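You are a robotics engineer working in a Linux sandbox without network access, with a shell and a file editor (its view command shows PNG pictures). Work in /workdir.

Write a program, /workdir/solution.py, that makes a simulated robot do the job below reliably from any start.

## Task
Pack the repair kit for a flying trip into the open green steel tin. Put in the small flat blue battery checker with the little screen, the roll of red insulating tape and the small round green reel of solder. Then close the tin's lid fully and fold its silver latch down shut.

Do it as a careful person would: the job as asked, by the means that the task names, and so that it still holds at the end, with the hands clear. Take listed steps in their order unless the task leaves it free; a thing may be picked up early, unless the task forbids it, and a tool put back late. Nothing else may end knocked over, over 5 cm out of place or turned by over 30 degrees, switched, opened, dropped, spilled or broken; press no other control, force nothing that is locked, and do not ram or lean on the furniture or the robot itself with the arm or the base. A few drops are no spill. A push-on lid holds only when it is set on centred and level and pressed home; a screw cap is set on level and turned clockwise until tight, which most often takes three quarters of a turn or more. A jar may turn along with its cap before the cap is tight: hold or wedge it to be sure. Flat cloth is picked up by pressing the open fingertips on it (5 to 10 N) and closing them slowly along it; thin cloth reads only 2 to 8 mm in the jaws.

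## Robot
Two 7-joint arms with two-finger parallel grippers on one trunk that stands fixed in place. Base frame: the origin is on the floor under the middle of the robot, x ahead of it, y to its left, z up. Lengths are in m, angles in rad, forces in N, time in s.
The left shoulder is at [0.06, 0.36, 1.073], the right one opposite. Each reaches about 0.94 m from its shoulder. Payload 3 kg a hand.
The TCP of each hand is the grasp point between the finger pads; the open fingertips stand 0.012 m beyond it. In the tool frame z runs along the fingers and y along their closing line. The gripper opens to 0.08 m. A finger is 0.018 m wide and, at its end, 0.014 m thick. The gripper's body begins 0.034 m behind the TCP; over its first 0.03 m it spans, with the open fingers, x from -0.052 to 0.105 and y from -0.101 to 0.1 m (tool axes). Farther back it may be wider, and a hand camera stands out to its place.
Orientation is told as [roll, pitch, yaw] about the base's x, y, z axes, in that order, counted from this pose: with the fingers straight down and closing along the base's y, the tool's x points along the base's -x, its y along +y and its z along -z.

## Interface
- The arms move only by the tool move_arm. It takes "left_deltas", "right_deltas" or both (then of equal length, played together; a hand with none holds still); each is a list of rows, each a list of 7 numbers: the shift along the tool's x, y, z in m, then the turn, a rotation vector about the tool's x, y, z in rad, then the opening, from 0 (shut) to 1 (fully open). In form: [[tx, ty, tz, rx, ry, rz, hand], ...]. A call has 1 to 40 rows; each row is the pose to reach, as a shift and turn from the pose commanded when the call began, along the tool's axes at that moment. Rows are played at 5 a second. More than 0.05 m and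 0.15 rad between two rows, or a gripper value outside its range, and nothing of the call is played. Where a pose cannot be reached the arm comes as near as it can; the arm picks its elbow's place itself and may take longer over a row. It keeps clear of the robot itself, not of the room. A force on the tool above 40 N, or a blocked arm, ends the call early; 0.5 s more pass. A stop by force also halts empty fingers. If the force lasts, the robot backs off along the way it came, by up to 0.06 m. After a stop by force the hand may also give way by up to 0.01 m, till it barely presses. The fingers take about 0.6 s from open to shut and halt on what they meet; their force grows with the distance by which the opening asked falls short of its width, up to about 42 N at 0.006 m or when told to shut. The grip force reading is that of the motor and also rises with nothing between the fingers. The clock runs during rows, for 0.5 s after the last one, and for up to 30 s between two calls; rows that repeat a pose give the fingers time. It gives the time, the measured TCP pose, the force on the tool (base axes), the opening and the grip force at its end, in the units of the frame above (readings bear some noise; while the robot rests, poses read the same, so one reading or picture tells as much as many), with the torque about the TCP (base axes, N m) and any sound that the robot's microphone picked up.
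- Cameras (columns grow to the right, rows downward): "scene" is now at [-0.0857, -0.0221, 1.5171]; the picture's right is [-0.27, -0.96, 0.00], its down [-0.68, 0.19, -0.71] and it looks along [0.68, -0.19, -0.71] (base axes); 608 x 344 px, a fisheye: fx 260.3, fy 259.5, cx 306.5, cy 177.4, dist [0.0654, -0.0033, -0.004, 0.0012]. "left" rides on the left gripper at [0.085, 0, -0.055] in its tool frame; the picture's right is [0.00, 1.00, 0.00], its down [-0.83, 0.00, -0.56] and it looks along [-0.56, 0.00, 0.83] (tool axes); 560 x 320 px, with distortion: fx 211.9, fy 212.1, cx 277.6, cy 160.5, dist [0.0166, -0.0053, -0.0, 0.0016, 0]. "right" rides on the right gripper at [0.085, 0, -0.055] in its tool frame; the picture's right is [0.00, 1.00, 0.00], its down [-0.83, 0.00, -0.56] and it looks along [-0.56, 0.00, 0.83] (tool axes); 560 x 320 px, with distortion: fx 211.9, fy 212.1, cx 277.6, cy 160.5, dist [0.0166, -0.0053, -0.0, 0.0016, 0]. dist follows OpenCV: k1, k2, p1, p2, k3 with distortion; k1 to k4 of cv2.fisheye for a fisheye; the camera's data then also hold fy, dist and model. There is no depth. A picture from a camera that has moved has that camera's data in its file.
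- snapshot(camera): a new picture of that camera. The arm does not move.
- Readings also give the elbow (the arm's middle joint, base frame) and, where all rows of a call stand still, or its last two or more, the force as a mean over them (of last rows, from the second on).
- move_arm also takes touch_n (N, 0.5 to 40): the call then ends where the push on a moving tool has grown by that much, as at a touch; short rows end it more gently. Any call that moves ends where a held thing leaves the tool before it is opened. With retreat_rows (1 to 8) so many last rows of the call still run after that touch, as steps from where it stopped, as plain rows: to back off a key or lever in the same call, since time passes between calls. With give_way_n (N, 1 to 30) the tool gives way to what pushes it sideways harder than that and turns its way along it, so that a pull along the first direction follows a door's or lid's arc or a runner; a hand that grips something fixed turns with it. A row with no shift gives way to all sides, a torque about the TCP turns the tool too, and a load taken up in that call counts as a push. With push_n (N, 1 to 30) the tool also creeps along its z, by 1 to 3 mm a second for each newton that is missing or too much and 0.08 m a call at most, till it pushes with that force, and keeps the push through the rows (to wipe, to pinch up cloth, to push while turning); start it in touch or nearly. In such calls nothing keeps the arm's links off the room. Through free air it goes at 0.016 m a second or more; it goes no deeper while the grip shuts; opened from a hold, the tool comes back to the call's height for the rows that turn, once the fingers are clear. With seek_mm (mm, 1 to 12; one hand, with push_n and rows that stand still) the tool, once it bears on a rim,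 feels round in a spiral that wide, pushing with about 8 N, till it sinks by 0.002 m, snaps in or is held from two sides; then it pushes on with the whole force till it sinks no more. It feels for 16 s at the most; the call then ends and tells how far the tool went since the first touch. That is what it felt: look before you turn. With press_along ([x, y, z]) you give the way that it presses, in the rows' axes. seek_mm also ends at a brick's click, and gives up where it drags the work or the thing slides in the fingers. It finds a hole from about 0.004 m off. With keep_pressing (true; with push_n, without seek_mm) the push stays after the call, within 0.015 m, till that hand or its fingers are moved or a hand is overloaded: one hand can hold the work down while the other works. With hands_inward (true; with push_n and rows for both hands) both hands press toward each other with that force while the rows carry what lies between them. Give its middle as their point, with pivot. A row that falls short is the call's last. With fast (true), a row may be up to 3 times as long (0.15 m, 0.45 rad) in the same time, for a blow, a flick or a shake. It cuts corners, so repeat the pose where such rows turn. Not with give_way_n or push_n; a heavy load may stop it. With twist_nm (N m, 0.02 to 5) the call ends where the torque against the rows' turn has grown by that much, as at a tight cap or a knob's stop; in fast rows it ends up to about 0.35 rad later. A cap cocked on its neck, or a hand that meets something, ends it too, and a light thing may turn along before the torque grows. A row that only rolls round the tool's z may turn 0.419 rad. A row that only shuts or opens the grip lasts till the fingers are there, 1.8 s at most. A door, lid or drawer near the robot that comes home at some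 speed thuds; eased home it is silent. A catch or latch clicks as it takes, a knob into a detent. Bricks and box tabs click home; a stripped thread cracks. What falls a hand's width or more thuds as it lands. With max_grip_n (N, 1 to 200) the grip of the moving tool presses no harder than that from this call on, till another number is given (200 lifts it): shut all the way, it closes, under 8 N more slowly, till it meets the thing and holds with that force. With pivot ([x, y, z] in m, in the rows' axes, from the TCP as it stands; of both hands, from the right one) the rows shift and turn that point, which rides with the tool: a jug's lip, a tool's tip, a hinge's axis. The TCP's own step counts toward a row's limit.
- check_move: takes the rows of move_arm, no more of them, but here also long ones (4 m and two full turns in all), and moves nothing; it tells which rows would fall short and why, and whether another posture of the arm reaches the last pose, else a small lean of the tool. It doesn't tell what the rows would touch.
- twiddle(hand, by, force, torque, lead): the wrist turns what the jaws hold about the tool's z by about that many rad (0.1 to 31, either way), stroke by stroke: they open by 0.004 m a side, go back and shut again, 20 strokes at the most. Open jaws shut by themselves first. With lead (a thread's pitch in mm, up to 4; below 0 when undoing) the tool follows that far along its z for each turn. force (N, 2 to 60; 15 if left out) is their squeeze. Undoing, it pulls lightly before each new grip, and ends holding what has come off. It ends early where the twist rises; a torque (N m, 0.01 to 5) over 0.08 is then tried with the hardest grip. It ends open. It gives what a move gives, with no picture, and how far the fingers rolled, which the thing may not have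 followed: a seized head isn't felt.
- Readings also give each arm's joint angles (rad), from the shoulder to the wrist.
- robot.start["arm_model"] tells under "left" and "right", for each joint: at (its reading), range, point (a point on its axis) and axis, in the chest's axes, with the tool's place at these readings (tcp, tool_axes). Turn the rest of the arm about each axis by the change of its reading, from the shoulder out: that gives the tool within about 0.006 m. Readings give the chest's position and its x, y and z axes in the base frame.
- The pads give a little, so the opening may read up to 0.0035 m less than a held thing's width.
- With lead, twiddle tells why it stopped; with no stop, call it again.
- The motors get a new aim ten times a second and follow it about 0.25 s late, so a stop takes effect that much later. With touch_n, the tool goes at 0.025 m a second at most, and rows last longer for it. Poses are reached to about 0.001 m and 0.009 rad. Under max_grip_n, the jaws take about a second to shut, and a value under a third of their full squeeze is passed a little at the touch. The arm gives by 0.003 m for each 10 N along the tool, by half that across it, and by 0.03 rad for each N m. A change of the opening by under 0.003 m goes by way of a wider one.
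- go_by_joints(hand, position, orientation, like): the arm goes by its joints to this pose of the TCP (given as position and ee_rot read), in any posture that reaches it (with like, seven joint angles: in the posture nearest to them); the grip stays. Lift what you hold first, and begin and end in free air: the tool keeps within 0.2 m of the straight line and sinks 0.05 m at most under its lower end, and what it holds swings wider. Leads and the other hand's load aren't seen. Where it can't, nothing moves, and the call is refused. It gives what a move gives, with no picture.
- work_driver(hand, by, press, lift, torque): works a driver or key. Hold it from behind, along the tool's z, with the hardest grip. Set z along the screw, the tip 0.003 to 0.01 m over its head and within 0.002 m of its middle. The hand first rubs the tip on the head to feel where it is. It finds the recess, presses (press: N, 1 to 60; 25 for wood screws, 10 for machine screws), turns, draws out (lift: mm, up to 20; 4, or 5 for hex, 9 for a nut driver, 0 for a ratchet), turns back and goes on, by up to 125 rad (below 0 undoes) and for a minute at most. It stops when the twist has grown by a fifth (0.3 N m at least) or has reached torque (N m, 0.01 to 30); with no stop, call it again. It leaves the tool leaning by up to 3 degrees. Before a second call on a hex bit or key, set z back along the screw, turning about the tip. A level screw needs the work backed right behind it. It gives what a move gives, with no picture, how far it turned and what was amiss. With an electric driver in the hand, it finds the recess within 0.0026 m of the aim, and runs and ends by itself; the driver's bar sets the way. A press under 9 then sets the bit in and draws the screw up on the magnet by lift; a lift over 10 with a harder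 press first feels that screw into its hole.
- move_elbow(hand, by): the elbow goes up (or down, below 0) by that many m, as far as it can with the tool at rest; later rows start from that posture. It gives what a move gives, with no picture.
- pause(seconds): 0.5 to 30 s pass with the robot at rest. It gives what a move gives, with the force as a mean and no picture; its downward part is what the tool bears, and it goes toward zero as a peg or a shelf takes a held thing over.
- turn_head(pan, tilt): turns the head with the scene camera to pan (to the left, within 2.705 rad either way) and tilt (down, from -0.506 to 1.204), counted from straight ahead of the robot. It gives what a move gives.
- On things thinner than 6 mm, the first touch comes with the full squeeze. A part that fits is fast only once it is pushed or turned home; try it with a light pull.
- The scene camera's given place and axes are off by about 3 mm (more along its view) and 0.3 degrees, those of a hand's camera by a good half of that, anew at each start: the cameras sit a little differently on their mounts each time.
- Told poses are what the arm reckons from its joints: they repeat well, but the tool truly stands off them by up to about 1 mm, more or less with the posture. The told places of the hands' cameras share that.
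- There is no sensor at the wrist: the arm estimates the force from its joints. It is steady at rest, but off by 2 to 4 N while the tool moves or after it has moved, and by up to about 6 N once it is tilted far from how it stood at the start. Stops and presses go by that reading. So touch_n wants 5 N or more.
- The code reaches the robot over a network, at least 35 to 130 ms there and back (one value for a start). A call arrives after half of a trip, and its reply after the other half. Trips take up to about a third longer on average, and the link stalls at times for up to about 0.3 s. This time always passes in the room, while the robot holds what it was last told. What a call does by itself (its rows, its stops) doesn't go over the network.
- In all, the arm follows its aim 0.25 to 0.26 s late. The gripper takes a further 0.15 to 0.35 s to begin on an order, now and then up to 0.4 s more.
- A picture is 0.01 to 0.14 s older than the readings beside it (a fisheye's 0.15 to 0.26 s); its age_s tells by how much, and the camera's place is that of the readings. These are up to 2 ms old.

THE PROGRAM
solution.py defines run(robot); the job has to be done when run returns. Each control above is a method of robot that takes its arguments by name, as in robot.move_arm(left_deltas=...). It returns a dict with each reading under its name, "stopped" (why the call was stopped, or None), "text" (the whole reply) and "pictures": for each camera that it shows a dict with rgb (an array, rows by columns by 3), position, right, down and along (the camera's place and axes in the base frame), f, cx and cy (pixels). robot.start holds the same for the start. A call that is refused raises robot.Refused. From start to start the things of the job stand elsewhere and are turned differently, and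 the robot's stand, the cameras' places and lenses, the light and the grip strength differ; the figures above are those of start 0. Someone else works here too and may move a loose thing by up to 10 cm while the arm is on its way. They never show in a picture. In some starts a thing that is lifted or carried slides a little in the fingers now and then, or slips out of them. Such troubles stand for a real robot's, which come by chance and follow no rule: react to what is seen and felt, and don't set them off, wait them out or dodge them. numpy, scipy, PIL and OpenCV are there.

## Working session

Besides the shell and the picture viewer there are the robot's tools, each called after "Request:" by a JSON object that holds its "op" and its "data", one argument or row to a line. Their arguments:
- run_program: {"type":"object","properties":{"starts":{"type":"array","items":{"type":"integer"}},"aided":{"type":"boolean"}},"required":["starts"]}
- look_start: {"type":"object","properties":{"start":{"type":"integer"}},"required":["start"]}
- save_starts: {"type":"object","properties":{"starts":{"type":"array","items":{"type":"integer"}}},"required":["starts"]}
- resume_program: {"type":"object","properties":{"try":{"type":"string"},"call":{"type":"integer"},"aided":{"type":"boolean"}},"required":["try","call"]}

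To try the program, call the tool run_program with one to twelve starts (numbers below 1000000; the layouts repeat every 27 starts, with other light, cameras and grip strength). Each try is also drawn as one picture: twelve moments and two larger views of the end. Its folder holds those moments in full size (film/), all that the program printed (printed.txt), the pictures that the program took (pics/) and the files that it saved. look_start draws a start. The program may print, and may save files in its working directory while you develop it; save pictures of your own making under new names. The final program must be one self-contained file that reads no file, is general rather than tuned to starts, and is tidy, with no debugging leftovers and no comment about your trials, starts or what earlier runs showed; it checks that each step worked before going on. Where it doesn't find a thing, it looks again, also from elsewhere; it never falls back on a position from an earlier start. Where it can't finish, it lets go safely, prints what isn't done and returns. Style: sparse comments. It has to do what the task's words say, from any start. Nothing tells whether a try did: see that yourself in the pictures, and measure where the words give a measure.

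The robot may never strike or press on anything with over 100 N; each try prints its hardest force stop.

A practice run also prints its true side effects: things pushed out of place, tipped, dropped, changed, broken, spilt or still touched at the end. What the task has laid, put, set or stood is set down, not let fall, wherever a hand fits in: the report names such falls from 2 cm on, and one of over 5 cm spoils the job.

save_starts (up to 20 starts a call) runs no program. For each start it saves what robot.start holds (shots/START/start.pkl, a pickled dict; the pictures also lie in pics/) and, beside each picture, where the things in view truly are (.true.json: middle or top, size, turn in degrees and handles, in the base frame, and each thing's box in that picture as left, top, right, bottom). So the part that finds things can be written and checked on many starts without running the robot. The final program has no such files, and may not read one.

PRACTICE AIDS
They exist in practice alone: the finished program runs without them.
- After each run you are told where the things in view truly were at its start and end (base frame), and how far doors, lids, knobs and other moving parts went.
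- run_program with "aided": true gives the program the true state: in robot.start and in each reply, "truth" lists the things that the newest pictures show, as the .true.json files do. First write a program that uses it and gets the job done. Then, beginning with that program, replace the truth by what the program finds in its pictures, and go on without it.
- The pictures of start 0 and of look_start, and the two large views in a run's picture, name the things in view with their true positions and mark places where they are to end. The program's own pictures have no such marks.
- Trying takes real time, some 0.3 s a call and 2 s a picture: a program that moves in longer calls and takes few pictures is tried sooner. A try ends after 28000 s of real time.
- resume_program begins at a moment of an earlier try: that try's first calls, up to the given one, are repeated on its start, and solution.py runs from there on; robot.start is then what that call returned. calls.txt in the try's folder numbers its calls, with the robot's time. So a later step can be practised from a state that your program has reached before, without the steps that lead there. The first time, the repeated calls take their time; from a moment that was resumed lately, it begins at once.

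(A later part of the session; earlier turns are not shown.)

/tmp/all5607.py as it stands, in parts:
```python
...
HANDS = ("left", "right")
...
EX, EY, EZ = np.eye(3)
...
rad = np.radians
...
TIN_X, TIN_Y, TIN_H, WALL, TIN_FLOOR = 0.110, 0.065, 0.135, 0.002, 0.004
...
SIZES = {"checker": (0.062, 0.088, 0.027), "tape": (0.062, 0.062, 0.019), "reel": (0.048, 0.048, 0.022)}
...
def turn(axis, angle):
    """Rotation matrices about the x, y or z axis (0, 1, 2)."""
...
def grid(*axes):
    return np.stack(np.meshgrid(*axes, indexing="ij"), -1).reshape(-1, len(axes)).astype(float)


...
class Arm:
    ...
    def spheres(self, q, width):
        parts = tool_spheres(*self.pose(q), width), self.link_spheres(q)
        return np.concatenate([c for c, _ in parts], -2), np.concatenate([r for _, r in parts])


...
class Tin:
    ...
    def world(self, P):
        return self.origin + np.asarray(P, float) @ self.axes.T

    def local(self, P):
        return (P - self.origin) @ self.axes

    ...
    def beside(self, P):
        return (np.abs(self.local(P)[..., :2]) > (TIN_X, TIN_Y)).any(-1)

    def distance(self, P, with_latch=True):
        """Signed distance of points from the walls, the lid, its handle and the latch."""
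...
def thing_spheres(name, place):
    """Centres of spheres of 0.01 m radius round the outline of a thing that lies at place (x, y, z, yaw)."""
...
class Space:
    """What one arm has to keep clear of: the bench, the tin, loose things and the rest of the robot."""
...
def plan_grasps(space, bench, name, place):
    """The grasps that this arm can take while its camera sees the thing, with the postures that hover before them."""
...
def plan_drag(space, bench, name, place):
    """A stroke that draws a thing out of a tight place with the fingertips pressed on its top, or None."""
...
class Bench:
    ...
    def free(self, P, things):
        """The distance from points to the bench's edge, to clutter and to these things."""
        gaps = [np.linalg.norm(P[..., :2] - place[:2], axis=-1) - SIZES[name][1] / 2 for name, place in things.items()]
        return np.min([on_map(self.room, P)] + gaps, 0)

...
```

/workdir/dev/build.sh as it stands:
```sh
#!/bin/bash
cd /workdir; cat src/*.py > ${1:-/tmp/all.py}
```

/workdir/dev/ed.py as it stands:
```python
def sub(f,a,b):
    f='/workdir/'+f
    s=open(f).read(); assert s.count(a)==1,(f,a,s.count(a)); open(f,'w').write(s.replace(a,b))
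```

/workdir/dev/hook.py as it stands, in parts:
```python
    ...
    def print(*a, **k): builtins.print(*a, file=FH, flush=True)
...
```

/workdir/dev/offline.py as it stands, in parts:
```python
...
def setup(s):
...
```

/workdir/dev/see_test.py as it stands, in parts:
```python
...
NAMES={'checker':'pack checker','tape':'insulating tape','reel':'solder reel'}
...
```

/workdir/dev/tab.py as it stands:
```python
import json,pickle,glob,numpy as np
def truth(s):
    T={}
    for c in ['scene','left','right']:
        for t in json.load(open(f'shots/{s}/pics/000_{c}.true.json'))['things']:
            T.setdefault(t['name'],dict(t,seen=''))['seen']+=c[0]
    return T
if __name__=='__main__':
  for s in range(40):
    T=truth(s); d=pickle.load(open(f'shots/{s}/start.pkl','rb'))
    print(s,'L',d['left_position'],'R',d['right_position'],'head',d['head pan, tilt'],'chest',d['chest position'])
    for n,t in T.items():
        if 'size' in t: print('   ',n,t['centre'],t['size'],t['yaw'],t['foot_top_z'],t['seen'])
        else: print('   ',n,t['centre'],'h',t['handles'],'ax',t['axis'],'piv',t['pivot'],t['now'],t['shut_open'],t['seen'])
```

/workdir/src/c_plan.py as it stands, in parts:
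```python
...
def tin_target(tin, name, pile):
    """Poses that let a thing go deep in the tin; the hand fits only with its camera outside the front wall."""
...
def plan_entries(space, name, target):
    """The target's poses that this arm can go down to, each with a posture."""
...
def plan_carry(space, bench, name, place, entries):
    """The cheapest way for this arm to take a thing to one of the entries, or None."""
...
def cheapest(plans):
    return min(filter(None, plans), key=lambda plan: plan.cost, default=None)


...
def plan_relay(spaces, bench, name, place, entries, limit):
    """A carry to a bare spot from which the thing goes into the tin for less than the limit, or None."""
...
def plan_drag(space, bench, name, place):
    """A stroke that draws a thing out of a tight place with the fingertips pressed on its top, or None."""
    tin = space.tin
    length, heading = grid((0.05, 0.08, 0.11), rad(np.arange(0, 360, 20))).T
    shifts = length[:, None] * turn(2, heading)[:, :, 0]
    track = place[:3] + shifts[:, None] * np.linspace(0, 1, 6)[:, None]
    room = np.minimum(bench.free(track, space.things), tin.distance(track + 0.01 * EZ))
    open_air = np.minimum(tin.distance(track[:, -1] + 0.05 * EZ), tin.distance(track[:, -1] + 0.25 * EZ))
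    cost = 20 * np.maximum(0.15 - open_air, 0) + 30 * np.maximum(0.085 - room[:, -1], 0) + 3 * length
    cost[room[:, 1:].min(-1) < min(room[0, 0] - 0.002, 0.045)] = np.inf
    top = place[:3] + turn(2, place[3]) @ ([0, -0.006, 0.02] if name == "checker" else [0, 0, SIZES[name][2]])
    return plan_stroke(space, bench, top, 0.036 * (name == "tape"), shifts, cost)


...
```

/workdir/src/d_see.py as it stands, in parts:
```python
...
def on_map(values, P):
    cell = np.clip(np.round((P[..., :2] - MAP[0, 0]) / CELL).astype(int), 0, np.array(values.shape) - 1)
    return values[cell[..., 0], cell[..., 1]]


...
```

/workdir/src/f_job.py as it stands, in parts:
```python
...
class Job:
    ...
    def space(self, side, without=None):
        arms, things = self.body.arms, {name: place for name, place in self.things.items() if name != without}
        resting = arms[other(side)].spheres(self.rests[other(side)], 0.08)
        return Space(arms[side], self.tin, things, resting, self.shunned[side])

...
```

```bash
cd /workdir && cat src/d_see.py
```

```text
# ---------------------------------------------------------------- seeing

BENCH_TINT, BENCH_LEVEL = np.array([0.14, -0.13]), 0.25


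def chroma(rgb):
    rgb = np.maximum(rgb, 0) + 4
    return np.log(rgb[..., (0, 2)] / rgb[..., 1:2])


def likeness(kind, tone):
    """How well colours, as log red/green and blue/green against the bench's, suit a kind of thing."""
    a, b = tone[..., 0], tone[..., 1]
    green = -(a + b) / 2
    if kind == "tin":
        return ramp(green, 0.05, 0.16) * ramp(a, 0.06, -0.08)
    if kind == "reel":
        return ramp(green, 0.15, 0.28) * ramp(b - a, 0.15, 0.35)
    if kind == "tape":
        return ramp(a, 0.2, 0.45) * ramp(b + 0.2 * a, -0.22, -0.07)
    if kind == "port":
        return ramp(b, -0.2, -0.5) * ramp(a, 0.5, 0.3)
    return ramp(b - a, 0.25, 0.45) * ramp(b, 0.03, 0.12)


class View:
    """One picture with its camera, and which of its pixels the robot itself covers."""

    def __init__(self, picture, spheres, tint, bench_top):
        self.eye = np.array(picture["position"], float)
        self.axes = np.array([picture[key] for key in ("right", "down", "along")], float).T
        self.focal = np.array([picture["f"], picture.get("fy", picture["f"])])
        self.middle = np.array([picture["cx"], picture["cy"]]) - 0.5
        self.dist = np.array(picture.get("dist", np.zeros(5)), float)
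        self.fisheye = picture.get("model") == "fisheye"
        self.rgb = np.asarray(picture["rgb"], np.float32)
        self.rays = self._rays()
        self.covered = self._covered(*spheres)
        smooth = cv2.GaussianBlur(self.rgb, (0, 0), 0.8)
        self.light, tone = smooth.mean(-1), chroma(smooth)
        self.tint, self.bench_light = self._bench_colour(tone, tint, bench_top)
        self.tone = tone - self.tint
        self.green = likeness("tin", self.tone)[..., None].astype(np.float32)

    def marked(self, name):
        """The picture's colours, with their likeness to the thing's as a fourth channel."""
        return np.dstack([self.rgb * BENCH_LEVEL / self.bench_light, likeness(name, self.tone)]).astype(np.float32)

    def _rays(self):
        height, width = self.rgb.shape[:2]
        lens = np.array([[self.focal[0], 0, self.middle[0]], [0, self.focal[1], self.middle[1]], [0, 0, 1]])
        pixels = grid(np.arange(height), np.arange(width))[:, None, ::-1].copy()
        flat = (cv2.fisheye if self.fisheye else cv2).undistortPoints(pixels, lens, self.dist).reshape(height, width, 2)
        return (unit(np.dstack([flat, np.ones((height, width))])) @ self.axes.T).astype(np.float32)

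    def _covered(self, centres, radii):
        far = np.linalg.norm(centres - self.eye, axis=-1)
        apart = far > radii + 0.035
        cone = np.cos(np.arcsin(radii[apart] / far[apart]) + 0.012)
        coarse = (self.rays[::4, ::4] @ unit(centres[apart] - self.eye).T > cone).any(-1)
        covered = cv2.resize(coarse.astype(np.uint8), self.rgb.shape[1::-1], interpolation=cv2.INTER_NEAREST) > 0
        return covered | (self.rays @ self.axes[:, 2] < np.cos(rad(62)))

    def at_height(self, z):
        """The point at this height that each pixel looks at."""
        return self.eye + self.rays * (z - self.eye[2]) / np.minimum(self.rays[..., 2:], -0.05)

    def _bench_colour(self, tone, tint, bench_top):
        """The commonest dark colour on a region of the map, near the last known one."""
        dark = (self.light > 15) & (self.light < 95) & ~self.covered & on_map(bench_top, self.at_height(BENCH_HEIGHT))
        tones, lights, found = tone[dark], self.light[dark], tint
        for width in (0.08, 0.08, 0.06, 0.05, 0.05, 0.05):
            weights = np.exp(-((tones - found) ** 2).sum(-1) / (2 * width ** 2))
            if weights.sum() < 500:
                return tint, 50.0
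            found = weights @ tones / weights.sum()
        return found, weights @ lights / weights.sum()

    def pixels(self, P):
        x, y, z = np.moveaxis((P - self.eye) @ self.axes, -1, 0)
        k, r = self.dist, np.hypot(x, y) + 1e-9
        if self.fisheye:
            t = np.arctan2(r, z)
            r_out = t * np.polyval([*k[::-1], 1], t * t)
        else:
            t = np.minimum(r / np.maximum(z, 1e-6), 2.0)
            r_out = t * np.polyval([k[4], k[1], k[0], 1], t * t)
        return self.middle + self.focal * np.stack([x, y], -1) * (r_out / r)[..., None]

    def sample(self, image, P, tin=None):
        """The image's values at these points, and which of the points can be seen."""
        uv = np.round(self.pixels(P)).astype(int)
        u, v = np.moveaxis(np.clip(uv, 0, np.array(self.light.shape[::-1]) - 1), -1, 0)
        seen = (u == uv[..., 0]) & (v == uv[..., 1]) & ~self.covered[v, u]
        return image[v, u], seen & ~tin.hides(self.eye, P) if tin else seen

    def outside(self, rays, corners):
        """The angle by which rays miss a convex body; below zero where they meet it."""
        d = (corners - self.eye) @ self.axes
        d[:, 2] = np.maximum(d[:, 2], 0.005)
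        hull = d[cv2.convexHull((d[:, :2] / d[:, 2:]).astype(np.float32), returnPoints=False)[:, 0]]
        sides = unit(np.cross(np.roll(hull, -1, 0), hull)) @ self.axes.T
        return (sides.astype(np.float32) @ rays.T).max(0)


class Patch:
    """The pixels of a view on and round a model, about a cell apart."""

    def __init__(self, view, image, bodies, cell, margin, tin=None):
        self.view = view
        corners = np.vstack(bodies)
        self.far = np.linalg.norm(corners.mean(0) - view.eye)
        stride = max(1, int(cell * view.focal[0] / self.far))
        self.soft = (0.35 + 0.25 * stride) / view.focal[0]
        if stride > 1:
            image = cv2.GaussianBlur(image, (0, 0), 0.4 * stride).reshape(image.shape)
        rays = view.rays[::stride, ::stride].reshape(-1, 3)
        toward = unit(corners - view.eye)
        axis = unit(toward.mean(0))
        near = np.flatnonzero(rays @ axis > np.cos(np.arccos((toward @ axis).min()) + margin / self.far))
        near = near[np.min([view.outside(rays[near], body) for body in bodies], 0) < margin / self.far]
        keep = ~view.covered[::stride, ::stride].ravel()[near]
        if tin:
            keep &= ~tin.hides(view.eye, view.eye + rays[near] * (corners[:, 2].mean() - view.eye[2]) / rays[near, 2:])
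        self.share = keep.mean() * view.sample(view.light, corners)[1].mean() if len(near) else 0.0
        self.rays = rays[near[keep]]
        self.values = image[::stride, ::stride].reshape(len(rays), -1)[near[keep]]

    def layers(self, parts):
        """How much of each pixel shows the background and each of the parts, painted in order."""
        layers, rest = [], 1.0
        for corners in parts[::-1]:
            cover = 0.5 - 0.5 * np.tanh(self.view.outside(self.rays, corners) / (2 * self.soft))
            layers.append(cover * rest)
            rest = rest * (1 - cover)
        return np.stack([rest] + layers[::-1], -1)

    def paint(self, parts, outline=False):
        """The parts' colours that match the picture best, what is left over, and a weight for each pixel."""
        layers, weights = self.layers(parts), np.ones(len(self.rays))
        colours = np.c_[[0.0] + [1.0] * len(parts)]
        for _ in range(1 if outline else 2):
            if not outline:
                A = layers.T * weights
                colours = np.linalg.solve(A @ layers + 0.1 * np.eye(len(A)), A @ self.values + 0.1 * self.values.mean(0))
            rest = self.values - layers @ colours
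            weights = 1 / (1 + 4 * (rest ** 2).sum(-1))
        return colours, rest, 4 * weights


def align(patches, model, place, steps, rounds, outline=False):
    """Move a model's place, in the coordinates with a step other than zero, till it matches the patches."""
    free = np.diag(steps)[np.flatnonzero(steps)]
    for _ in range(rounds):
        parts, nudged = model(place), [model(place + 0.3 * step) for step in free]
        H, g = 0.3 * np.eye(len(free)), np.zeros(len(free))
        for patch in patches:
            paints, rest, weights = patch.paint(parts, outline)
            J = np.stack([patch.layers(other) @ paints - patch.values + rest for other in nudged]) / 0.3
            weighted = (J * weights[:, None]).reshape(len(free), -1)
            H += weighted @ J.reshape(len(free), -1).T
            g += weighted @ rest.ravel()
        move = 1.5 * np.linalg.solve(H, g)
        place = place + move / max(1, np.abs(move).max() / 6) @ free
        if np.abs(move).max() < 0.05:
            break
    return place


def overlap(patches, parts):
    """How far the outline of the parts agrees with what the patches mark, from 0 to 1."""
    both, either = 0.0, 1e-6
    for patch in patches:
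        model = 1 - patch.layers(parts)[:, :1]
        both, either = both + np.minimum(model, patch.values).sum(), either + np.maximum(model, patch.values).sum()
    return both / either


def drum(radius, heights):
    ring = 1.006 * radius * turn(2, np.arange(16) * np.pi / 8)[:, :, 0]
    return np.vstack([ring + z * EZ for z in heights])


# Each thing's whole body first, then its top and what is on that, with their usual colours.
LOOKS = {
    "checker": [(grid((-0.031, 0.031), (-0.044, 0.044), (0, 0.019)), (20, 30, 45)),
                (grid((-0.031, 0.031), (-0.044, 0.044), [0.019]), (50, 75, 100)),
                (grid((-0.026, 0.026), (-0.039, -0.031), [0.019]), (115, 130, 145)),
                (grid((-0.024, 0.024), (-0.024, 0.002), [0.02]), (160, 180, 160)),
                (grid((-0.0105, 0.0105), (0.021, 0.035), (0.02, 0.026)), (170, 135, 55))],
    "tape": [(drum(0.031, (0, 0.019)), (70, 10, 10)), (drum(0.031, [0.019]), (150, 40, 35)),
             (drum(0.021, [0.019]), (170, 125, 100)), (drum(0.016, [0.019]), (18, 14, 10))],
    "reel": [(drum(0.024, (0, 0.022)), (45, 60, 50)), (drum(0.024, [0.022]), (50, 105, 75))],
}
BENCH_RGB = (46, 40, 35)
TIN_BODY = grid((-TIN_X, TIN_X), (-TIN_Y, TIN_Y), (0, TIN_H))
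TIN_LID = grid((-TIN_X, TIN_X), (-0.132, 0), (-0.001, 0.002))
CELL = 0.004
MAP = CELL * grid(np.arange(-25, 290), np.arange(-290, 290)).reshape(315, 580, 2)
IN_REACH = (np.hypot(MAP[..., 0] - 0.06, np.abs(MAP[..., 1]) - 0.36) < 0.95) & (np.hypot(*MAP.T).T > 0.3)
AT_ARMS_LENGTH = np.abs(np.hypot(*MAP.T).T - 0.75) < 0.17


def plane(z):
    return np.dstack([MAP, np.full(MAP.shape[:2], z)])


def on_map(values, P):
    cell = np.clip(np.round((P[..., :2] - MAP[0, 0]) / CELL).astype(int), 0, np.array(values.shape) - 1)
    return values[cell[..., 0], cell[..., 1]]


def peaks(score, least, apart, count):
    """The map's cells with the highest scores."""
    top = (score == ndimage.maximum_filter(score, int(2 * apart / CELL) + 1)) & (score > least) & IN_REACH
    return [tuple(cell) for cell in np.argwhere(top)[np.argsort(-score[top])[:count]]]


def tin_model(place):
    tin = Tin(*place)
    return [tin.world(TIN_BODY), tin.on_lid(TIN_LID)]


def tin_patches(views, place, cell, margin):
    patches = [Patch(view, view.green, tin_model(place), cell, margin) for view in views]
    return [patch for patch in patches if len(patch.rays) > 60]


def fit_tin(views, place, level=False, swing=False):
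    """The place (x, y, z, yaw, lid angle) that suits the views best near the one given, and the match."""
    steps = np.array([0.002, 0.002, 0.002 * level, 0.02, 0.03 * swing])
    for cell, margin in ((0.01, 0.04), (0.005, 0.02), (0.003, 0.012)):
        patches = tin_patches(views, place, cell, margin)
        place = align(patches, tin_model, place, steps * cell / 0.005, 8, outline=True)
    return place, overlap(patches, tin_model(place))


def find_tin(views, bench, lid=LID_OPEN):
    green, seen = np.array([view.sample(view.green[..., 0], plane(bench + 0.08)) for view in views]).swapaxes(0, 1)
    score = ndimage.gaussian_filter((green * seen).sum(0) / np.maximum(seen.sum(0), 1), 0.04 / CELL)
    found = []
    for cell in peaks(score, 0.2, 0.07, 3):
        starts = [np.array([*MAP[cell], bench, yaw, lid]) for yaw in rad(np.arange(0, 360, 20))]
        patches = tin_patches(views, starts[0] * [1, 1, 1, 1, 0], 0.018, 0.2)
        for start in starts:
            place = align(patches, tin_model, start, np.array([0.007, 0.007, 0, 0.05, 0]), 6, outline=True)
            found.append((overlap(patches, tin_model(place)), place))
        if max(match for match, _ in found) > 0.7:
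            break
    best = sorted(found, key=lambda pair: -pair[0])[:3]
    return max((fit_tin(views, place, level=len(views) > 1) for _, place in best), key=lambda pair: pair[1],
               default=(None, 0.0))


def lid_standing(views, tin):
    """How green it is where only an open lid would show, or None where the views cannot tell."""
    points = tin.hinged(LID_OPEN, LATCH_OPEN).on_lid(grid(np.linspace(-0.09, 0.09, 19), np.linspace(-0.12, -0.03, 10), [0]))
    shown = []
    for view in views:
        green, seen = view.sample(view.green[..., 0], points)
        shown += list(green[seen & (view.outside(unit(points - view.eye), tin.world(TIN_BODY)) > 0.015)])
    return np.mean(shown) if len(shown) > 20 else None


def thing_model(name):
    return lambda place: [place[:3] + part @ turn(2, place[3]).T for part, _ in LOOKS[name]]


def template(name, yaw):
    """The thing on the bench as seen from above, at the map's scale."""
    half = int((np.abs(LOOKS[name][0][0] @ turn(2, yaw).T).max() + 0.008) / CELL)
    image = np.full((8 * half + 4, 8 * half + 4, 3), BENCH_RGB, np.float32)
    for part, colour in LOOKS[name]:
        corners = (part @ turn(2, yaw).T)[:, 1::-1] * 4 / CELL + 4 * half + 1.5
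        cv2.fillConvexPoly(image, cv2.convexHull(np.round(corners).astype(np.int32)), colour)
    return cv2.GaussianBlur(cv2.resize(image, None, fx=0.25, fy=0.25, interpolation=cv2.INTER_AREA), (0, 0), 0.6)


def contrasts(image):
    """Colours with their differences stressed over their brightness."""
    return (image - 0.6 * image.mean(-1, keepdims=True)).astype(np.float32)


def spot(view, name, z, tin, region):
    """Places in a region of the map where the view looks most like the thing."""
    image, seen = view.sample(cv2.GaussianBlur(view.rgb, (0, 0), 0.6), plane(z + 0.02), tin)
    image = contrasts(np.where(seen[..., None], image, np.array(BENCH_RGB) * view.bench_light / 45))
    yaws = rad(np.arange(0, 360, 20)) if name == "checker" else [0.0]
    scores = []
    for yaw in yaws:
        pattern = contrasts(template(name, yaw))
        padded = cv2.copyMakeBorder(image, *[len(pattern) // 2] * 4, cv2.BORDER_REPLICATE)
        scores.append(cv2.matchTemplate(padded, pattern, cv2.TM_CCOEFF_NORMED))
    tone, _ = view.sample(view.tone, plane(z + 0.02))
    coloured = ndimage.uniform_filter(likeness(name, tone) * seen, 13) > 0.08
    best, score = np.argmax(scores, 0), np.max(scores, 0) * coloured * region
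    return [(score[cell], np.array([*MAP[cell], z, yaws[best[cell]]])) for cell in peaks(score, 0.3, 0.025, 3)]


def thing_match(patch, name, place):
    """How well shape and colours in the patch suit the thing, from 0 to 1."""
    parts, view = thing_model(name)(place), patch.view
    colours, rest, _ = patch.paint(parts)
    # The sides glint, so they do not count.
    counts = 1 - patch.layers(parts)[:, 1]
    rest, whole = (counts @ np.c_[np.minimum(contrasts(v[:, :3]) ** 2, BENCH_LEVEL ** 2).sum(-1), v[:, 3] ** 2]
                   for v in (rest, patch.values - patch.values.mean(0)))
    by_picture, by_colour = 1 - rest / (whole + 1e-6)
    rgb = colours[:, :3] * view.bench_light / BENCH_LEVEL
    tone, light = chroma(rgb) - view.tint, rgb.mean(-1)
    suits = likeness(name, tone[2]) * (1 - likeness(name, tone[0]))
    if name == "checker":
        suits *= 0.7 + 0.3 * likeness("port", tone[5]) * ramp(light[4] / max(light[2], 1), 1.15, 1.5)
    if name == "tape":
        suits *= ramp(rgb[4, 0] / max(rgb[2, 0], 1), 0.9, 0.7)
    # From near, the outline of the colour is enough, whatever lies behind it.
    return suits * max(ramp(by_picture, 0.35, 0.85), 0.85 * ramp(by_colour, 0.5, 0.85) * ramp(patch.far, 0.34, 0.26))


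def fit_thing(views, name, start, tin):
    """The place (x, y, z, yaw) of a thing near the one given, and the match; near views count most."""
    model, steps = thing_model(name), np.array([0.002, 0.002, 0, 0.05 * (name == "checker")])
    fits = [(start, 0.0, 0.1)]
    for view in views:
        place, image = start, view.marked(name)
        for cell, margin in ((0.005, 0.022), (0.002, 0.011)):
            patch = Patch(view, image, model(place)[:1], cell, margin, tin)
            if patch.share < 0.5 or len(patch.rays) < 40:
                break
            place = align([patch], model, place, steps * cell / 0.004, 6)
        else:
            fits.append((place, thing_match(patch, name, place), (patch.share / patch.far) ** 2))
    places, matches, weights = map(np.array, zip(*fits))
    return np.average(places, 0, weights * matches ** 2 + 1e-9), np.average(matches, 0, weights)


def find_thing(views, name, z, tin, region=IN_REACH):
    """The best place for a thing that rests at height z, and its match."""
    spots = sorted((pair for view in views for pair in spot(view, name, z, tin, region)), key=lambda pair: -pair[0])
    fits = [(None, 0.0)]
    for i, (_, place) in enumerate(spots):
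        if all(np.linalg.norm(place[:2] - other[:2]) > 0.02 for _, other in spots[:i]):
            fits.append(fit_thing(views, name, place, tin))
    return max(fits, key=lambda pair: pair[1])


def blots(view, name, z, region):
    """Filled outlines and places of the largest whole patches of the thing's colour over a region of the map."""
    points = view.at_height(z + 0.025)
    reach = np.linalg.norm(points - view.eye, axis=-1)
    coloured = ndimage.binary_opening((likeness(name, view.tone) > 0.5) & ~view.covered)
    labels, _ = ndimage.label(ndimage.binary_dilation(coloured, iterations=4))
    areas = np.bincount(labels.ravel(), (coloured * on_map(region, points) * (reach / view.focal[0]) ** 2).ravel())
    areas[np.r_[labels[0], labels[-1], labels[:, 0], labels[:, -1]]] = 0
    for label in np.argsort(-areas)[:min(3, (areas > 0.0003).sum())]:
        own = coloured & (labels == label)
        image = np.zeros(own.shape + (1,), np.float32)
        cv2.fillConvexPoly(image, cv2.convexHull(np.argwhere(own)[:, ::-1].astype(np.int32)), 1)
        yield image, np.r_[points[own].mean(0)[:2], z]


def stances(name):
    """The thing's body lying flat, and on each edge with its faces towards x."""
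    body = LOOKS[name][0][0] - LOOKS[name][0][0].mean(0)
    turns = [np.eye(3), turn(1, np.pi / 2), turn(1, np.pi / 2) @ turn(2, np.pi / 2)][:3 if name == "checker" else 2]
    return [body @ R.T + (body @ R[2]).max() * EZ for R in turns]


def fit_outline(patch, body, place):
    def model(at):
        return [at[:3] + body @ turn(2, at[3]).T]

    place = align([patch], model, place, np.array([0.003, 0.003, 0, 0.08]), 10, outline=True)
    return overlap([patch], model(place)), place, body[:, 2].max()


def find_upright(view, name, tin, region):
    """The place and the height of a thing that stands on edge, or None."""
    fits = [(0.0, None, 0.0)]
    for image, middle in blots(view, name, tin.origin[2], region):
        patch = Patch(view, image, [middle + drum(0.06, (0, 0.09))], 0.003, 0.01, tin)
        fits += [fit_outline(patch, body, np.r_[middle, yaw]) for body in stances(name) for yaw in rad(range(0, 180, 30))]
    match, place, height = max(fits, key=lambda fit: fit[0])
    return (place, height) if match > 0.7 and height > 0.03 else None


def seen_in_tin(view, name, tin, z):
    """The share of a thing's top that shows in the tin by its colour, and the middle of that."""
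    points = tin.world(grid(np.arange(-0.106, 0.107, 0.002), np.arange(-0.062, 0.063, 0.002), [z]))
    values, seen = view.sample(likeness(name, view.tone), points, tin)
    shown = (values > 0.6) & seen
    width, length, _ = SIZES[name]
    return shown.sum() * 0.002 ** 2 / (width * length), points[shown].mean(0) if shown.any() else None


class Bench:
    """A map of the bench top: where it ends, where it is bare and where clutter stands."""

    def __init__(self, views, tin, things):
        self.z = tin.origin[2]
        plain, known = self._plainness(views, tin, things, plane(self.z))
        # The top of a thing shows behind its true place, so look a little above the bench as well.
        over = self._plainness(views, tin, things, plane(self.z + 0.02))
        bare, clear = (ndimage.median_filter((values > 0.5) | ~seen, 3) for values, seen in ((plain, known), over))
        bare &= known
        away = np.linalg.norm(MAP - tin.origin[:2], axis=-1)
        labels, _ = ndimage.label(ndimage.binary_opening(bare & (plain > 0.75) & (away < 0.7), iterations=7))
        cells = np.argwhere(np.isin(labels, labels[(away < 0.35) & (labels > 0)]) | (away < 0.06))
        top = np.zeros(bare.shape, np.uint8)
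        cv2.fillConvexPoly(top, cv2.convexHull(cells[:, ::-1].astype(np.int32)), 1)
        self.inside = CELL * ndimage.distance_transform_edt(top)
        behind = MAP @ unit(tin.origin[:2]) > np.linalg.norm(tin.origin[:2]) + 0.1
        bare &= clear
        self.clutter = CELL * ndimage.distance_transform_edt(~(known & ~bare & ((self.inside > 0.012) | behind)))
        self.room = np.minimum(CELL * ndimage.distance_transform_edt(bare), self.inside)

    @staticmethod
    def _plainness(views, tin, things, points):
        """How far the views show the bench's own colour at the points, and where they can tell."""
        votes, weight = 0.0, 1e-6
        for view in views:
            a, b = view.tone[..., 0], view.tone[..., 1]
            light = view.light / view.bench_light
            plain = (np.abs(a + b) < 0.13) & (b - a > -0.13) & (b - a < 0.33) & (light > 0.42) & (light < 2)
            values, seen = view.sample(plain, points, tin)
            rays = unit(points - view.eye).reshape(-1, 3)
            for name, place in things.items():
                seen &= view.outside(rays, thing_model(name)(place)[0]).reshape(seen.shape) > 0.025
            seen = seen * (view.eye[2] - points[..., 2]) / np.linalg.norm(points - view.eye, axis=-1) ** 4
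            votes, weight = votes + values * seen, weight + seen
        plain, known = votes / weight, weight > 0.05
        for place in things.values():
            under = ~known & (np.linalg.norm(MAP - place[:2], axis=-1) < 0.085)
            plain[under], known[under] = 1, True
        return plain, known

    def off_bench(self, P):
        return ramp(on_map(self.inside, P), 0.05, 0.0)

    def free(self, P, things):
        """The distance from points to the bench's edge, to clutter and to these things."""
        gaps = [np.linalg.norm(P[..., :2] - place[:2], axis=-1) - SIZES[name][1] / 2 for name, place in things.items()]
        return np.min([on_map(self.room, P)] + gaps, 0)

    def crowding(self, poses, width):
        """A cost for the low parts of the hand that come over clutter."""
        centres, radii = tool_spheres(poses[..., :3], axes_of(poses), width)
        over = ramp(radii - on_map(self.clutter, centres), -0.006, 0.004)
        return (over * np.interp(centres[..., 2] - radii - self.z, (0.01, 0.03, 0.08), (6, 2, 0))).max(-1)
```

```bash
cd /workdir && cat src/e_body.py dev/mk.sh dev/hook.py dev/offline.py
```

```text
# ---------------------------------------------------------------- moving

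class Body:
    """The robot's controls in terms of the base frame, with its latest readings."""

    def __init__(self, robot):
        self.robot, self.state, self.clicks = robot, robot.start, 0
        self.arms = {side: Arm(side, robot.start) for side in HANDS}
        self.aims = {side: self.pose(side) for side in HANDS}
        self.openings = {side: self.width(side) for side in HANDS}
        self.tints, self.bench_top = dict.fromkeys(CAMERAS, BENCH_TINT), AT_ARMS_LENGTH

    def pose(self, side):
        return np.r_[self.state[side + "_position"], self.state[side + "_ee_rot"]]

    def joints(self, side):
        return np.array(self.state[side + "_joint angles"])

    def width(self, side):
        return self.state[side + "_width"]

    def call(self, control, **arguments):
        try:
            reply = getattr(self.robot, control)(**arguments)
        except self.robot.Refused as refusal:
            raise Trouble(f"{control} was refused ({refusal})") from None
        if "left_position" in reply:
            self.state = reply
        self.clicks += any(line.startswith("heard") and "click" in line for line in reply["text"].splitlines())
        return reply

    def _arrive(self, side, aim, reply):
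        pose = self.pose(side)
        miss = max(np.linalg.norm(pose[:3] - aim[:3]), np.linalg.norm(rotvec(axes_of(pose).T @ axes_of(aim))) / 6)
        self.aims[side] = aim if miss < 0.002 and not reply["stopped"] else pose
        return reply["stopped"] or ("the arm fell short" if miss > 0.008 else None)

    def move(self, side, poses, opening=None, step=0.025, **options):
        """Go through poses in straight runs; returns why that ended early, or None."""
        if opening is not None:
            self.openings[side] = opening
        way = [(self.aims[side][:3], axes_of(self.aims[side]))]
        for pose in [*poses, poses[-1]]:
            p, R = way[-1]
            shift, swing = pose[:3] - p, rotvec(R.T @ axes_of(pose))
            n = int(max(np.linalg.norm(shift), np.linalg.norm(swing) / 4) / step) + 1
            way += [(p + s * shift, R @ Rotation.from_rotvec(s * swing).as_matrix()) for s in np.arange(1, n + 1) / n]
        for first in range(1, len(way), 40):
            p, R, part = self.aims[side][:3], axes_of(self.aims[side]), way[first:first + 40]
            rows = np.array([[*(R.T @ (q - p)), *rotvec(R.T @ Q), min(self.openings[side] / 0.08, 1)] for q, Q in part])
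            reply = self.call("move_arm", **{side + "_deltas": rows.tolist()}, **options)
            stopped = self._arrive(side, pose_of(*part[-1]), reply)
            if stopped:
                return stopped
        return None

    def go(self, side, poses, **options):
        stopped = self.move(side, poses, **options)
        if stopped:
            raise Trouble(f"the {side} hand was stopped ({stopped})")

    def grip(self, side, opening, **options):
        if abs(opening - self.openings[side]) > 0.002 or options:
            self.move(side, [self.aims[side]] * (2 if opening else 4), opening, **options)

    def travel(self, side, postures):
        arm, before = self.arms[side], self.joints(side)
        for posture in postures:
            hops = int(np.abs((posture - before) * JOINT_WEIGHTS).max() / 0.8) + 1
            for q in np.linspace(before, posture, hops + 1)[1:]:
                pose = pose_of(*arm.pose(q))
                reply = self.call("go_by_joints", hand=side, position=pose[:3].tolist(), orientation=pose[3:].tolist(),
                                  like=q.tolist())
                stopped = self._arrive(side, pose, reply)
                if stopped:
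                    raise Trouble(f"the {side} arm was stopped ({stopped})")
            before = posture

    def face(self, point, aside=0.0):
        toward = point - self.robot.start["pictures"]["scene"]["position"]
        tilt = np.arctan2(-toward[2], np.hypot(*toward[:2]))
        self.call("turn_head", pan=float(np.arctan2(toward[1], toward[0]) + aside), tilt=float(min(tilt, 1.2)))

    def view(self, camera, picture=None, held=np.zeros((0, 3))):
        picture = picture or self.call("snapshot", camera=camera)["pictures"][camera]
        parts = [self.arms[side].spheres(self.joints(side), self.width(side)) for side in HANDS]
        centres, radii = (np.concatenate(values) for values in zip(*parts, (held, np.full(len(held), 0.022))))
        view = View(picture, (centres, radii), self.tints[camera], self.bench_top)
        self.tints[camera] = view.tint
        return view
#!/bin/bash
# mk.sh dev|final
cd /workdir
if [ "$1" = final ]; then cat src/*.py > solution.py; else cat src/*.py dev/hook.py > solution.py; fi
python3 -c "import ast;ast.parse(open('solution.py').read())" && ! grep -n "while " solution.py | grep -v '"""\|#' ; wc -l solution.py


# ======== DEV ONLY
import threading, os, sys, time, pickle, traceback
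def _dev():
    global run, find_upright, fit_tin, fit_thing, lid_standing
    plain_run = run
    import builtins
    FH = open('dev.log', 'w')
    def print(*a, **k): builtins.print(*a, file=FH, flush=True)
    def loud(*a): print(*a); builtins.print(*a)
    globals()['print'] = loud
    TR = {}; LOG = []; T0 = time.time(); JOB = []
    NM = {'checker': 'pack checker', 'tape': 'insulating tape', 'reel': 'solder reel'}
    def tin_truth():
        t = TR.get('steel battery tin')
        if not t: return None
        c = np.array([*t['centre'][:2], 0.9]) + turn(2, rad(t['yaw'])) @ [0, 0.003 if TR.get('battery tin lid', {}).get('now', 98) > -99 else 0, 0]
        return np.r_[c, rad(t['yaw'])]
    def tin_err(p):
        c = tin_truth()
        if c is None: return ''
        return f"err(tin xyz)={((p[:3]-c[:3])@turn(2,c[3])*1000).round(1)} {np.degrees(wrap(p[3]-c[3])):+.1f} lid={TR.get('battery tin lid',{}).get('now')} latch={TR.get('battery tin latch',{}).get('now')}"
    def thing_err(name, p):
        t = TR.get(NM[name])
        if not t or p is None: return ''
        return f"err={((p[:2]-t['centre'][:2])*1000).round(1)} {np.degrees(wrap(p[3]-rad(t['yaw']))) if name=='checker' else 0:+.0f} true={t['centre']}"
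    call0 = Body.call
    def call(self, control, **a):
        r = call0(self, control, **a)
        for t in r.get('truth') or []: TR[t['name']] = t
        if control in ('move_arm', 'go_by_joints'):
            h = a.get('hand') or ('left' if 'left_deltas' in a else 'right')
            heard = [l for l in r['text'].splitlines() if l.startswith('heard')]
            opts = {k: v for k, v in a.items() if k.endswith('_n')}
            ex = f"rows={len(a[h+'_deltas'])}" if control == 'move_arm' else f"dq={np.abs(np.array(a['like'])-r[h+'_joint angles']).max():.2f}"
            print(f"      {r['time_s']:.1f} {control[:4]} {h} {ex} {opts or ''} p={r[h+'_position']} r={np.degrees(r[h+'_ee_rot']).round().tolist()} F={r[h+'_wrist_force']} w={r[h+'_width']} {str(r['stopped'])[:60] if r['stopped'] else ''} {heard or ''}")
        return r
    Body.call = call
    view0 = Body.view
    def view(self, camera, picture=None, held=np.zeros((0, 3))):
        given = picture is not None
        picture = picture or self.call("snapshot", camera=camera)["pictures"][camera]
        if given:
            for t in self.robot.start.get('truth') or []: TR[t['name']] = t
        tint = self.tints[camera]
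        v = view0(self, camera, picture, held)
        parts = [self.arms[s].spheres(self.joints(s), self.width(s)) for s in HANDS]
        sp = tuple(np.concatenate(x) for x in zip(*parts, (held, np.full(len(held), 0.022))))
        pic = dict(picture); pic['rgb'] = cv2.imencode('.png', np.asarray(picture['rgb']))[1]
        j = JOB[0]
        LOG.append(dict(cam=camera, pic=pic, spheres=sp, tint=tint, truth=dict(TR), t=self.state['time_s'], stack=[f.name for f in traceback.extract_stack()[-5:-1]],
                        tin=None if j.tin is None else j.tin.place(), things=dict(j.things), poses={s: self.pose(s) for s in HANDS}, q={s: self.joints(s) for s in HANDS},
                        held=j.held and (j.held[0], j.held[1].__dict__, j.held[2])))
        print(f"    view#{len(LOG)-1} {camera} tint={v.tint.round(2)}")
        return v
    Body.view = view
    init0 = Job.__init__
    def init(self, robot): JOB.append(self); init0(self, robot)
    Job.__init__ = init
    ft0 = fit_tin
    def fit_tin(views, place, *a, **k):
        p, m = ft0(views, place, *a, **k); print(f"    fit_tin n={len(views)} m={m:.2f} {p.round(3)} {tin_err(p)}"); return p, m
    fh0 = fit_thing
    def fit_thing(views, name, *a, **k):
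        p, m = fh0(views, name, *a, **k)
        if m > 0.25: print(f"    fit_{name} n={len(views)} m={m:.2f} {p.round(3)} {thing_err(name, p)}")
        return p, m
    fu0 = find_upright
    def find_upright(view, name, *a):
        r = fu0(view, name, *a); print('    upright', name, r, thing_err(name, r and r[0])); return r
    ls0 = lid_standing
    def lid_standing(*a):
        r = ls0(*a); print('    lid_standing', r, TR.get('battery tin lid', {}).get('now')); return r
    def trace(name):
        f0 = getattr(Job, name)
        def f(self, *a, **k):
            print(f"  > {name} {[x for x in a if isinstance(x, str)]} sim={self.body.state['time_s']:.0f} real={time.time()-T0:.0f}")
            r = f0(self, *a, **k)
            if name == 'choose' and r: print(f"    plan {r.side} c={r.cost:.1f} fall={r.fall:.3f} drop={r.drop:.3f} grasp={np.degrees(r.grasp[3:]).round()} goal={self.tin.local(r.goal[:3]).round(3)} {np.degrees(r.goal[3:]).round()} hops={len(r.way)} spot={r.spot}")
            if name == 'lies_in_tin':
                t = TR.get(NM[a[0]]); print(f"    in tin {r} pile={self.pile.round(3)} true={self.tin.local(np.array(t['centre'])).round(3) if t else None}", [round(seen_in_tin(v, a[0], self.tin, self.pile[2])[0], 2) for v in a[1]])
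            sys.stdout.flush()
            return r
        setattr(Job, name, f)
    for n in 'survey search choose take put_in set_down peek drag topple shut_lid fold_latch recover finish lies_in_tin view_of park'.split(): trace(n)
    def dump(): pickle.dump(LOG, open('log.pkl', 'wb'))
    def run(robot):
        def bark():
            loud('WATCHDOG'); sys.stdout.flush(); dump(); os._exit(3)
        dog = threading.Timer(1500, bark); dog.daemon = True; dog.start()
        np.set_printoptions(suppress=True, linewidth=200)
        if 'arm_model' not in robot.start or len(robot.start.get('pictures', {})) < 3:
            r = robot.pause(seconds=0.5); shots = {c: robot.snapshot(camera=c) for c in CAMERAS}
            r['pictures'] = {c: shots[c]['pictures'][c] for c in CAMERAS}; r['truth'] = [t for c in CAMERAS for t in shots[c].get('truth') or []]
            r['arm_model'] = robot.start.get('arm_model') or pickle.load(open('/workdir/shots/74/start.pkl', 'rb'))['arm_model']; robot.start = r
        try: plain_run(robot)
        except Exception: loud(traceback.format_exc()[-600:])
        finally: dog.cancel(); dump(); print(f'real={time.time()-T0:.0f} cpu={time.process_time():.0f}')
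_dev()
import sys; sys.path.insert(0,'dev')
from see_test import *
def setup(s):
    T=truth(s); st=pickle.load(open(f'shots/{s}/start.pkl','rb')); arms={h:Arm(h,st) for h in HANDS}
    t=T['steel battery tin']; tin=Tin(*(np.array([*t['centre'][:2],0.9])+turn(2,rad(t['yaw']))@[0,0.003,0]),rad(t['yaw']))
    things={n:np.array([*T[m]['centre'][:2],0.9,rad(T[m]['yaw'])]) for n,m in NAMES.items()}
    park={}
    for h in HANDS:
        q,_=arms[h].postures(np.array([[0.33,-0.44*arms[h].inward,1.4,0,0,0]]),0.02); park[h]=q[(arms[h].swivel(q)+np.abs(q[:,2])).argmin()]
    B=Bench(start_views(s),tin,things)
    return arms,tin,things,park,B
def show(p):
    P=arms[p.side].pose(between(np.array([p.start]+p.way),[8]*len(p.way)))[0]
    return f" {p.side} c={p.cost:.1f} fall={p.fall*1000:.0f}/{p.drop*1000:.0f} g_p={np.degrees(p.grasp[4]):.0f} rel={np.degrees(p.goal[3:5]).round()} hops={len(p.way)} zmax={P[:,2].max():.2f} xmin={P[:,0].min():.2f}"
if __name__=='__main__':
  for s in map(int,sys.argv[1:] or range(27)):
    arms,tin,things,park,B=setup(s); print('start',s,'yaw',round(np.degrees(tin.yaw)))
    support=TIN_FLOOR
    for n in NAMES:
        place=things.pop(n); target=tin_target(tin,n,tin.world([0,-.014,support])); t0=time.time()
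        sp=[Space(arms[h],tin,things,arms[o].spheres(park[o],0.08)) for h,o in zip(HANDS,HANDS[::-1])]
        en=[plan_entries(x,n,target) for x in sp]
        for attempt in range(3):
            p=cheapest(plan_carry(x,B,n,place,e) for x,e in zip(sp,en)); out=f'   {n:8s}'+(show(p) if p else ' none')
            if p and (p.fall<0.036 or attempt): break
            r=plan_relay(sp,B,n,place,en,p.cost-1 if p else 99)
            if r: print(out,'-> relay',show(r),r.spot.round(2),f'{time.time()-t0:.1f}s'); place=r.spot; continue
            if p: out+=' (no better relay)'; break
            if attempt: break
            d=cheapest(plan_drag(x,B,n,place) for x in sp)
            if not d: break
            place=place+np.r_[d.keys[2,:2]-d.keys[1,:2],0,0]; print(out,'-> drag',d.side,round(d.cost,1),np.degrees(d.keys[1,3:]).round(),place.round(2),f'{time.time()-t0:.1f}s')
        print(out,f'{time.time()-t0:.1f}s',flush=True); support+=0.02
```

```bash
cd /workdir && cat dev/see_test.py | head -40; cat > dev/drag_test.py <<'E'
import sys; sys.path.insert(0,'dev')
from offline import *
import offline
arms,tin,things,park,B=setup(20)
print(tin.place(), things)
things.pop('checker')
place=np.array([0.832,0.045,0.9,rad(17)])
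print('local',tin.local(place[:3]), tin.distance(thing_spheres('checker',place)).min()-0.01)
sp=[Space(arms[h],tin,things,arms[o].spheres(park[o],0.08)) for h,o in zip(HANDS,HANDS[::-1])]
for x in sp:
    t0=time.time(); print(x.arm.side, len(plan_grasps(x,B,'checker',place)[0]), plan_drag(x,B,'checker',place), time.time()-t0)
length, heading = grid((0.05, 0.08, 0.11), rad(np.arange(0, 360, 20))).T
shifts = length[:, None] * turn(2, heading)[:, :, 0]
track = place[:3] + shifts[:, None] * np.linspace(0, 1, 6)[:, None]
np.set_printoptions(suppress=True,linewidth=200,precision=3)
print(np.c_[np.degrees(heading),B.free(track,things),tin.distance(track+0.01*EZ)][18:36])
E
OMP_NUM_THREADS=1 python3 dev/drag_test.py
```

```text
import sys,time,pickle; sys.path.insert(0,'dev')
import os; os.system('/workdir/dev/build.sh /tmp/all%d.py'%os.getpid()); exec(compile(open('/tmp/all%d.py'%os.getpid()).read(),'/tmp/all%d.py'%os.getpid(),'exec'))
from tab import truth
NAMES={'checker':'pack checker','tape':'insulating tape','reel':'solder reel'}
def start_views(s):
    st=pickle.load(open(f'shots/{s}/start.pkl','rb')); arms={h:Arm(h,st) for h in HANDS}
    sp=[arms[h].spheres(np.array(st[h+'_joint angles']),0.08) for h in HANDS]
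    sp=np.vstack([c for c,_ in sp]),np.concatenate([r for _,r in sp])
    return [View(st['pictures'][c],sp,BENCH_TINT,AT_ARMS_LENGTH) for c in('scene','left','right')]
if __name__=='__main__':
  for s in map(int,sys.argv[1:] or range(40)):
    t0=time.time(); T=truth(s); views=start_views(s); t1=time.time()
    t=T['steel battery tin']; c=np.array([*t['centre'][:2],0.9])+turn(2,rad(t['yaw']))@[0,0.003,0]
    place,m=find_tin(views,0.9); t2=time.time()
    out=f"{s:2d} tin {((place[:3]-c)*1000).round(1)} {np.degrees(wrap(place[3]-rad(t['yaw']))):+.1f} m={m:.2f}"
    tin=Tin(*place)
    for n,k in NAMES.items():
        p,m=find_thing(views,n,place[2],tin)
        out+=f" | {n} "+(f"{((p[:2]-T[k]['centre'][:2])*1000).round(0)} m={m:.2f}" if p is not None else 'none')
        out+=' (%.2f)'%find_thing(views,n,place[2],tin,np.linalg.norm(MAP-T[k]['centre'][:2],axis=-1)>0.07)[1]
        if n=='checker' and p is not None: out+=f" {np.degrees(wrap(p[3]-rad(T[k]['yaw']))):+.0f}"
    print(out,f'{t1-t0:.1f} {t2-t1:.1f} {time.time()-t2:.1f}',flush=True)
[0.70063597 0.01715302 0.9        2.23402144 1.71042267] {'checker': array([ 0.734     ,  0.376     ,  0.9       , -3.08923278]), 'tape': array([ 0.675     , -0.242     ,  0.9       , -1.23918377]), 'reel': array([ 0.738    , -0.341    ,  0.9      , -0.4712389])}
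local [-0.05893205 -0.12066059  0.        ] 0.01387088
left 0 None 0.027658700942993164
right 0 None 0.02666163444519043
[[  0.      0.      0.      0.      0.      0.008   0.      0.056   0.068   0.081   0.093   0.106   0.119]
 [ 20.      0.      0.      0.      0.      0.004   0.004   0.056   0.071   0.086   0.101   0.117   0.132]
 [ 40.      0.      0.      0.      0.      0.006   0.018   0.056   0.072   0.088   0.104   0.12    0.136]
 [ 60.      0.      0.      0.      0.004   0.016   0.032   0.056   0.07    0.085   0.1     0.115   0.13 ]
 [ 80.      0.      0.      0.      0.      0.008   0.017   0.056   0.068   0.079   0.091   0.103   0.115]
 [100.      0.      0.      0.      0.      0.      0.      0.056   0.063   0.071   0.078   0.086   0.093]
 [120.      0.      0.      0.      0.      0.      0.      0.056   0.058   0.06    0.062   0.065   0.067]
 [140.      0.      0.      0.      0.      0.      0.      0.056   0.052   0.049   0.046   0.042   0.039]
 [160.      0.      0.      0.      0.      0.      0.      0.056   0.047   0.039   0.03    0.022   0.013]
 [180.      0.      0.      0.      0.      0.      0.      0.056   0.043   0.03    0.018   0.005   0.005]
 [200.      0.      0.      0.      0.      0.      0.      0.056   0.04    0.025   0.01    0.003   0.018]
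 [220.      0.      0.      0.      0.      0.      0.      0.056   0.04    0.024   0.008   0.006   0.022]
 [240.      0.      0.      0.      0.      0.      0.      0.056   0.041   0.026   0.011   0.002   0.017]
 [260.      0.      0.      0.      0.      0.      0.      0.056   0.044   0.032   0.02    0.008   0.002]
 [280.      0.      0.      0.      0.      0.      0.      0.056   0.048   0.041   0.033   0.026   0.027]
 [300.      0.      0.      0.      0.      0.      0.      0.056   0.053   0.051   0.049   0.049   0.053]
 [320.      0.      0.      0.      0.      0.      0.      0.056   0.059   0.062   0.066   0.07    0.078]
 [340.      0.      0.      0.      0.      0.      0.      0.056   0.064   0.073   0.081   0.09    0.1  ]]
```

```bash
cd /workdir && cp -r src /tmp/src_v16 && python3 - <<'E'
exec(open('dev/ed.py').read())
sub('src/d_see.py','''    def free(self, P, things):
        """The distance from points to the bench's edge, to clutter and to these things."""
        gaps = [np.linalg.norm(P[..., :2] - place[:2], axis=-1) - SIZES[name][1] / 2 for name, place in things.items()]
        return np.min([on_map(self.room, P)] + gaps, 0)
''','''    def gaps(self, P, things):
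        """The distances from points to the bench's edge, to clutter and to each of these things."""
        gaps = [np.linalg.norm(P[..., :2] - place[:2], axis=-1) - SIZES[name][1] / 2 for name, place in things.items()]
        return [on_map(self.inside, P), on_map(self.clutter, P)] + gaps

    def free(self, P, things):
        """How far round the points the bench is known to be bare."""
        return np.min([on_map(self.room, P)] + self.gaps(P, things), 0)
''')
sub('src/c_plan.py','''    room = np.minimum(bench.free(track, space.things), tin.distance(track + 0.01 * EZ))
    open_air = np.minimum(tin.distance(track[:, -1] + 0.05 * EZ), tin.distance(track[:, -1] + 0.25 * EZ))
    cost = 20 * np.maximum(0.15 - open_air, 0) + 30 * np.maximum(0.085 - room[:, -1], 0) + 3 * length
    cost[room[:, 1:].min(-1) < min(room[0, 0] - 0.002, 0.045)] = np.inf
''','''    gaps = np.array(bench.gaps(track, space.things) + [tin.distance(track + 0.01 * EZ)])
    room = np.minimum(bench.free(track[:, -1], space.things), gaps[-1, :, -1])
    open_air = np.minimum(tin.distance(track[:, -1] + 0.05 * EZ), tin.distance(track[:, -1] + 0.25 * EZ))
    cost = 20 * np.maximum(0.15 - open_air, 0) + 30 * np.maximum(0.085 - room, 0) + 3 * length
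    cost[(gaps < np.minimum(gaps[..., :1] - 0.004, 0.045)).any((0, 2))] = np.inf
''')
E
cat > dev/mc_test.py <<'E'
import sys; sys.path.insert(0,'dev')
from offline import *
np.set_printoptions(suppress=True,linewidth=200,precision=3)
for s in map(int,sys.argv[1:]):
    arms,tin,things0,park,B=setup(s); rng=np.random.default_rng(s)
    for n in NAMES:
        things={k:v for k,v in things0.items() if list(NAMES).index(k)>list(NAMES).index(n)}
        for _ in range(1000):
            L=np.r_[rng.uniform(-.22,.22),rng.uniform(-.18,.18),0]
            place=np.r_[tin.world(L),rng.uniform(-3.14,3.14)]
            d=tin.distance(thing_spheres(n,place)).min()-0.01
            if tin.beside(place[:3]) and 0.0<d<0.07 and on_map(B.inside,place)>0.04 and on_map(B.clutter,place)>0.04: break
        target=tin_target(tin,n,tin.world([0,-.014,TIN_FLOOR+0.02*list(NAMES).index(n)])); t0=time.time()
        sp=[Space(arms[h],tin,things,arms[o].spheres(park[o],0.08)) for h,o in zip(HANDS,HANDS[::-1])]
        en=[plan_entries(x,n,target) for x in sp]
        out=f'{s} {n} L={L[:2]} W={place[:2]} d={d:.3f}:'
        for attempt in range(4):
            p=cheapest(plan_carry(x,B,n,place,e) for x,e in zip(sp,en))
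            if p: out+=' CARRY'; break
            r=plan_relay(sp,B,n,place,en,99)
            if r: out+=' RELAY'; break
            dd=cheapest(plan_drag(x,B,n,place) for x in sp) if attempt<3 else None
            if not dd: out+=' STUCK'; break
            place=place+np.r_[dd.keys[2,:2]-dd.keys[1,:2],0,0]; out+=f' drag{(dd.keys[2,:2]-dd.keys[1,:2]).round(2)}'
        print(out,f'{time.time()-t0:.0f}s',flush=True)
E
(OMP_NUM_THREADS=1 timeout 500 python3 dev/mc_test.py $(seq 0 2 26) > /tmp/mc0.txt 2>&1 &  OMP_NUM_THREADS=1 timeout 500 python3 dev/mc_test.py $(seq 1 2 26) > /tmp/mc1.txt 2>&1; wait); cat /tmp/mc0.txt /tmp/mc1.txt | grep -c . ; cat /tmp/mc0.txt /tmp/mc1.txt | grep -c drag;  cat /tmp/mc0.txt /tmp/mc1.txt | grep "STUCK\|Error"
```

```text
81
3
4 reel L=[0.019 0.145] W=[ 0.815 -0.025] d=0.057: STUCK 6s
6 checker L=[-0.055  0.175] W=[0.842 0.009] d=0.061: STUCK 5s
8 tape L=[0.127 0.133] W=[ 0.919 -0.009] d=0.040: STUCK 3s
8 reel L=[0.172 0.036] W=[ 0.903 -0.115] d=0.038: STUCK 3s
16 checker L=[-0.184  0.014] W=[ 0.865 -0.085] d=0.037: STUCK 7s
16 reel L=[-0.194  0.018] W=[ 0.875 -0.087] d=0.060: STUCK 6s
18 tape L=[ 0.164 -0.061] W=[ 0.86  -0.058] d=0.025: STUCK 4s
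1 checker L=[0.005 0.162] W=[ 0.772 -0.072] d=0.047: STUCK 5s
3 checker L=[-0.009 -0.122] W=[0.72  0.045] d=0.023: drag[-0.05  0.  ] STUCK 8s
5 reel L=[0.058 0.157] W=[0.919 0.04 ] d=0.068: STUCK 5s
9 tape L=[ 0.152 -0.   ] W=[0.874 0.054] d=0.011: STUCK 3s
15 tape L=[0.024 0.159] W=[ 0.815 -0.008] d=0.063: STUCK 4s
17 tape L=[-0.083 -0.118] W=[0.743 0.024] d=0.023: STUCK 3s
17 reel L=[ 0.053 -0.092] W=[0.724 0.162] d=0.004: STUCK 5s
19 tape L=[ 0.2   -0.047] W=[0.831 0.071] d=0.060: STUCK 4s
23 tape L=[ 0.158 -0.001] W=[0.87 0.06] d=0.018: STUCK 5s
25 tape L=[-0.159  0.063] W=[0.868 0.074] d=0.020: STUCK 6s
```

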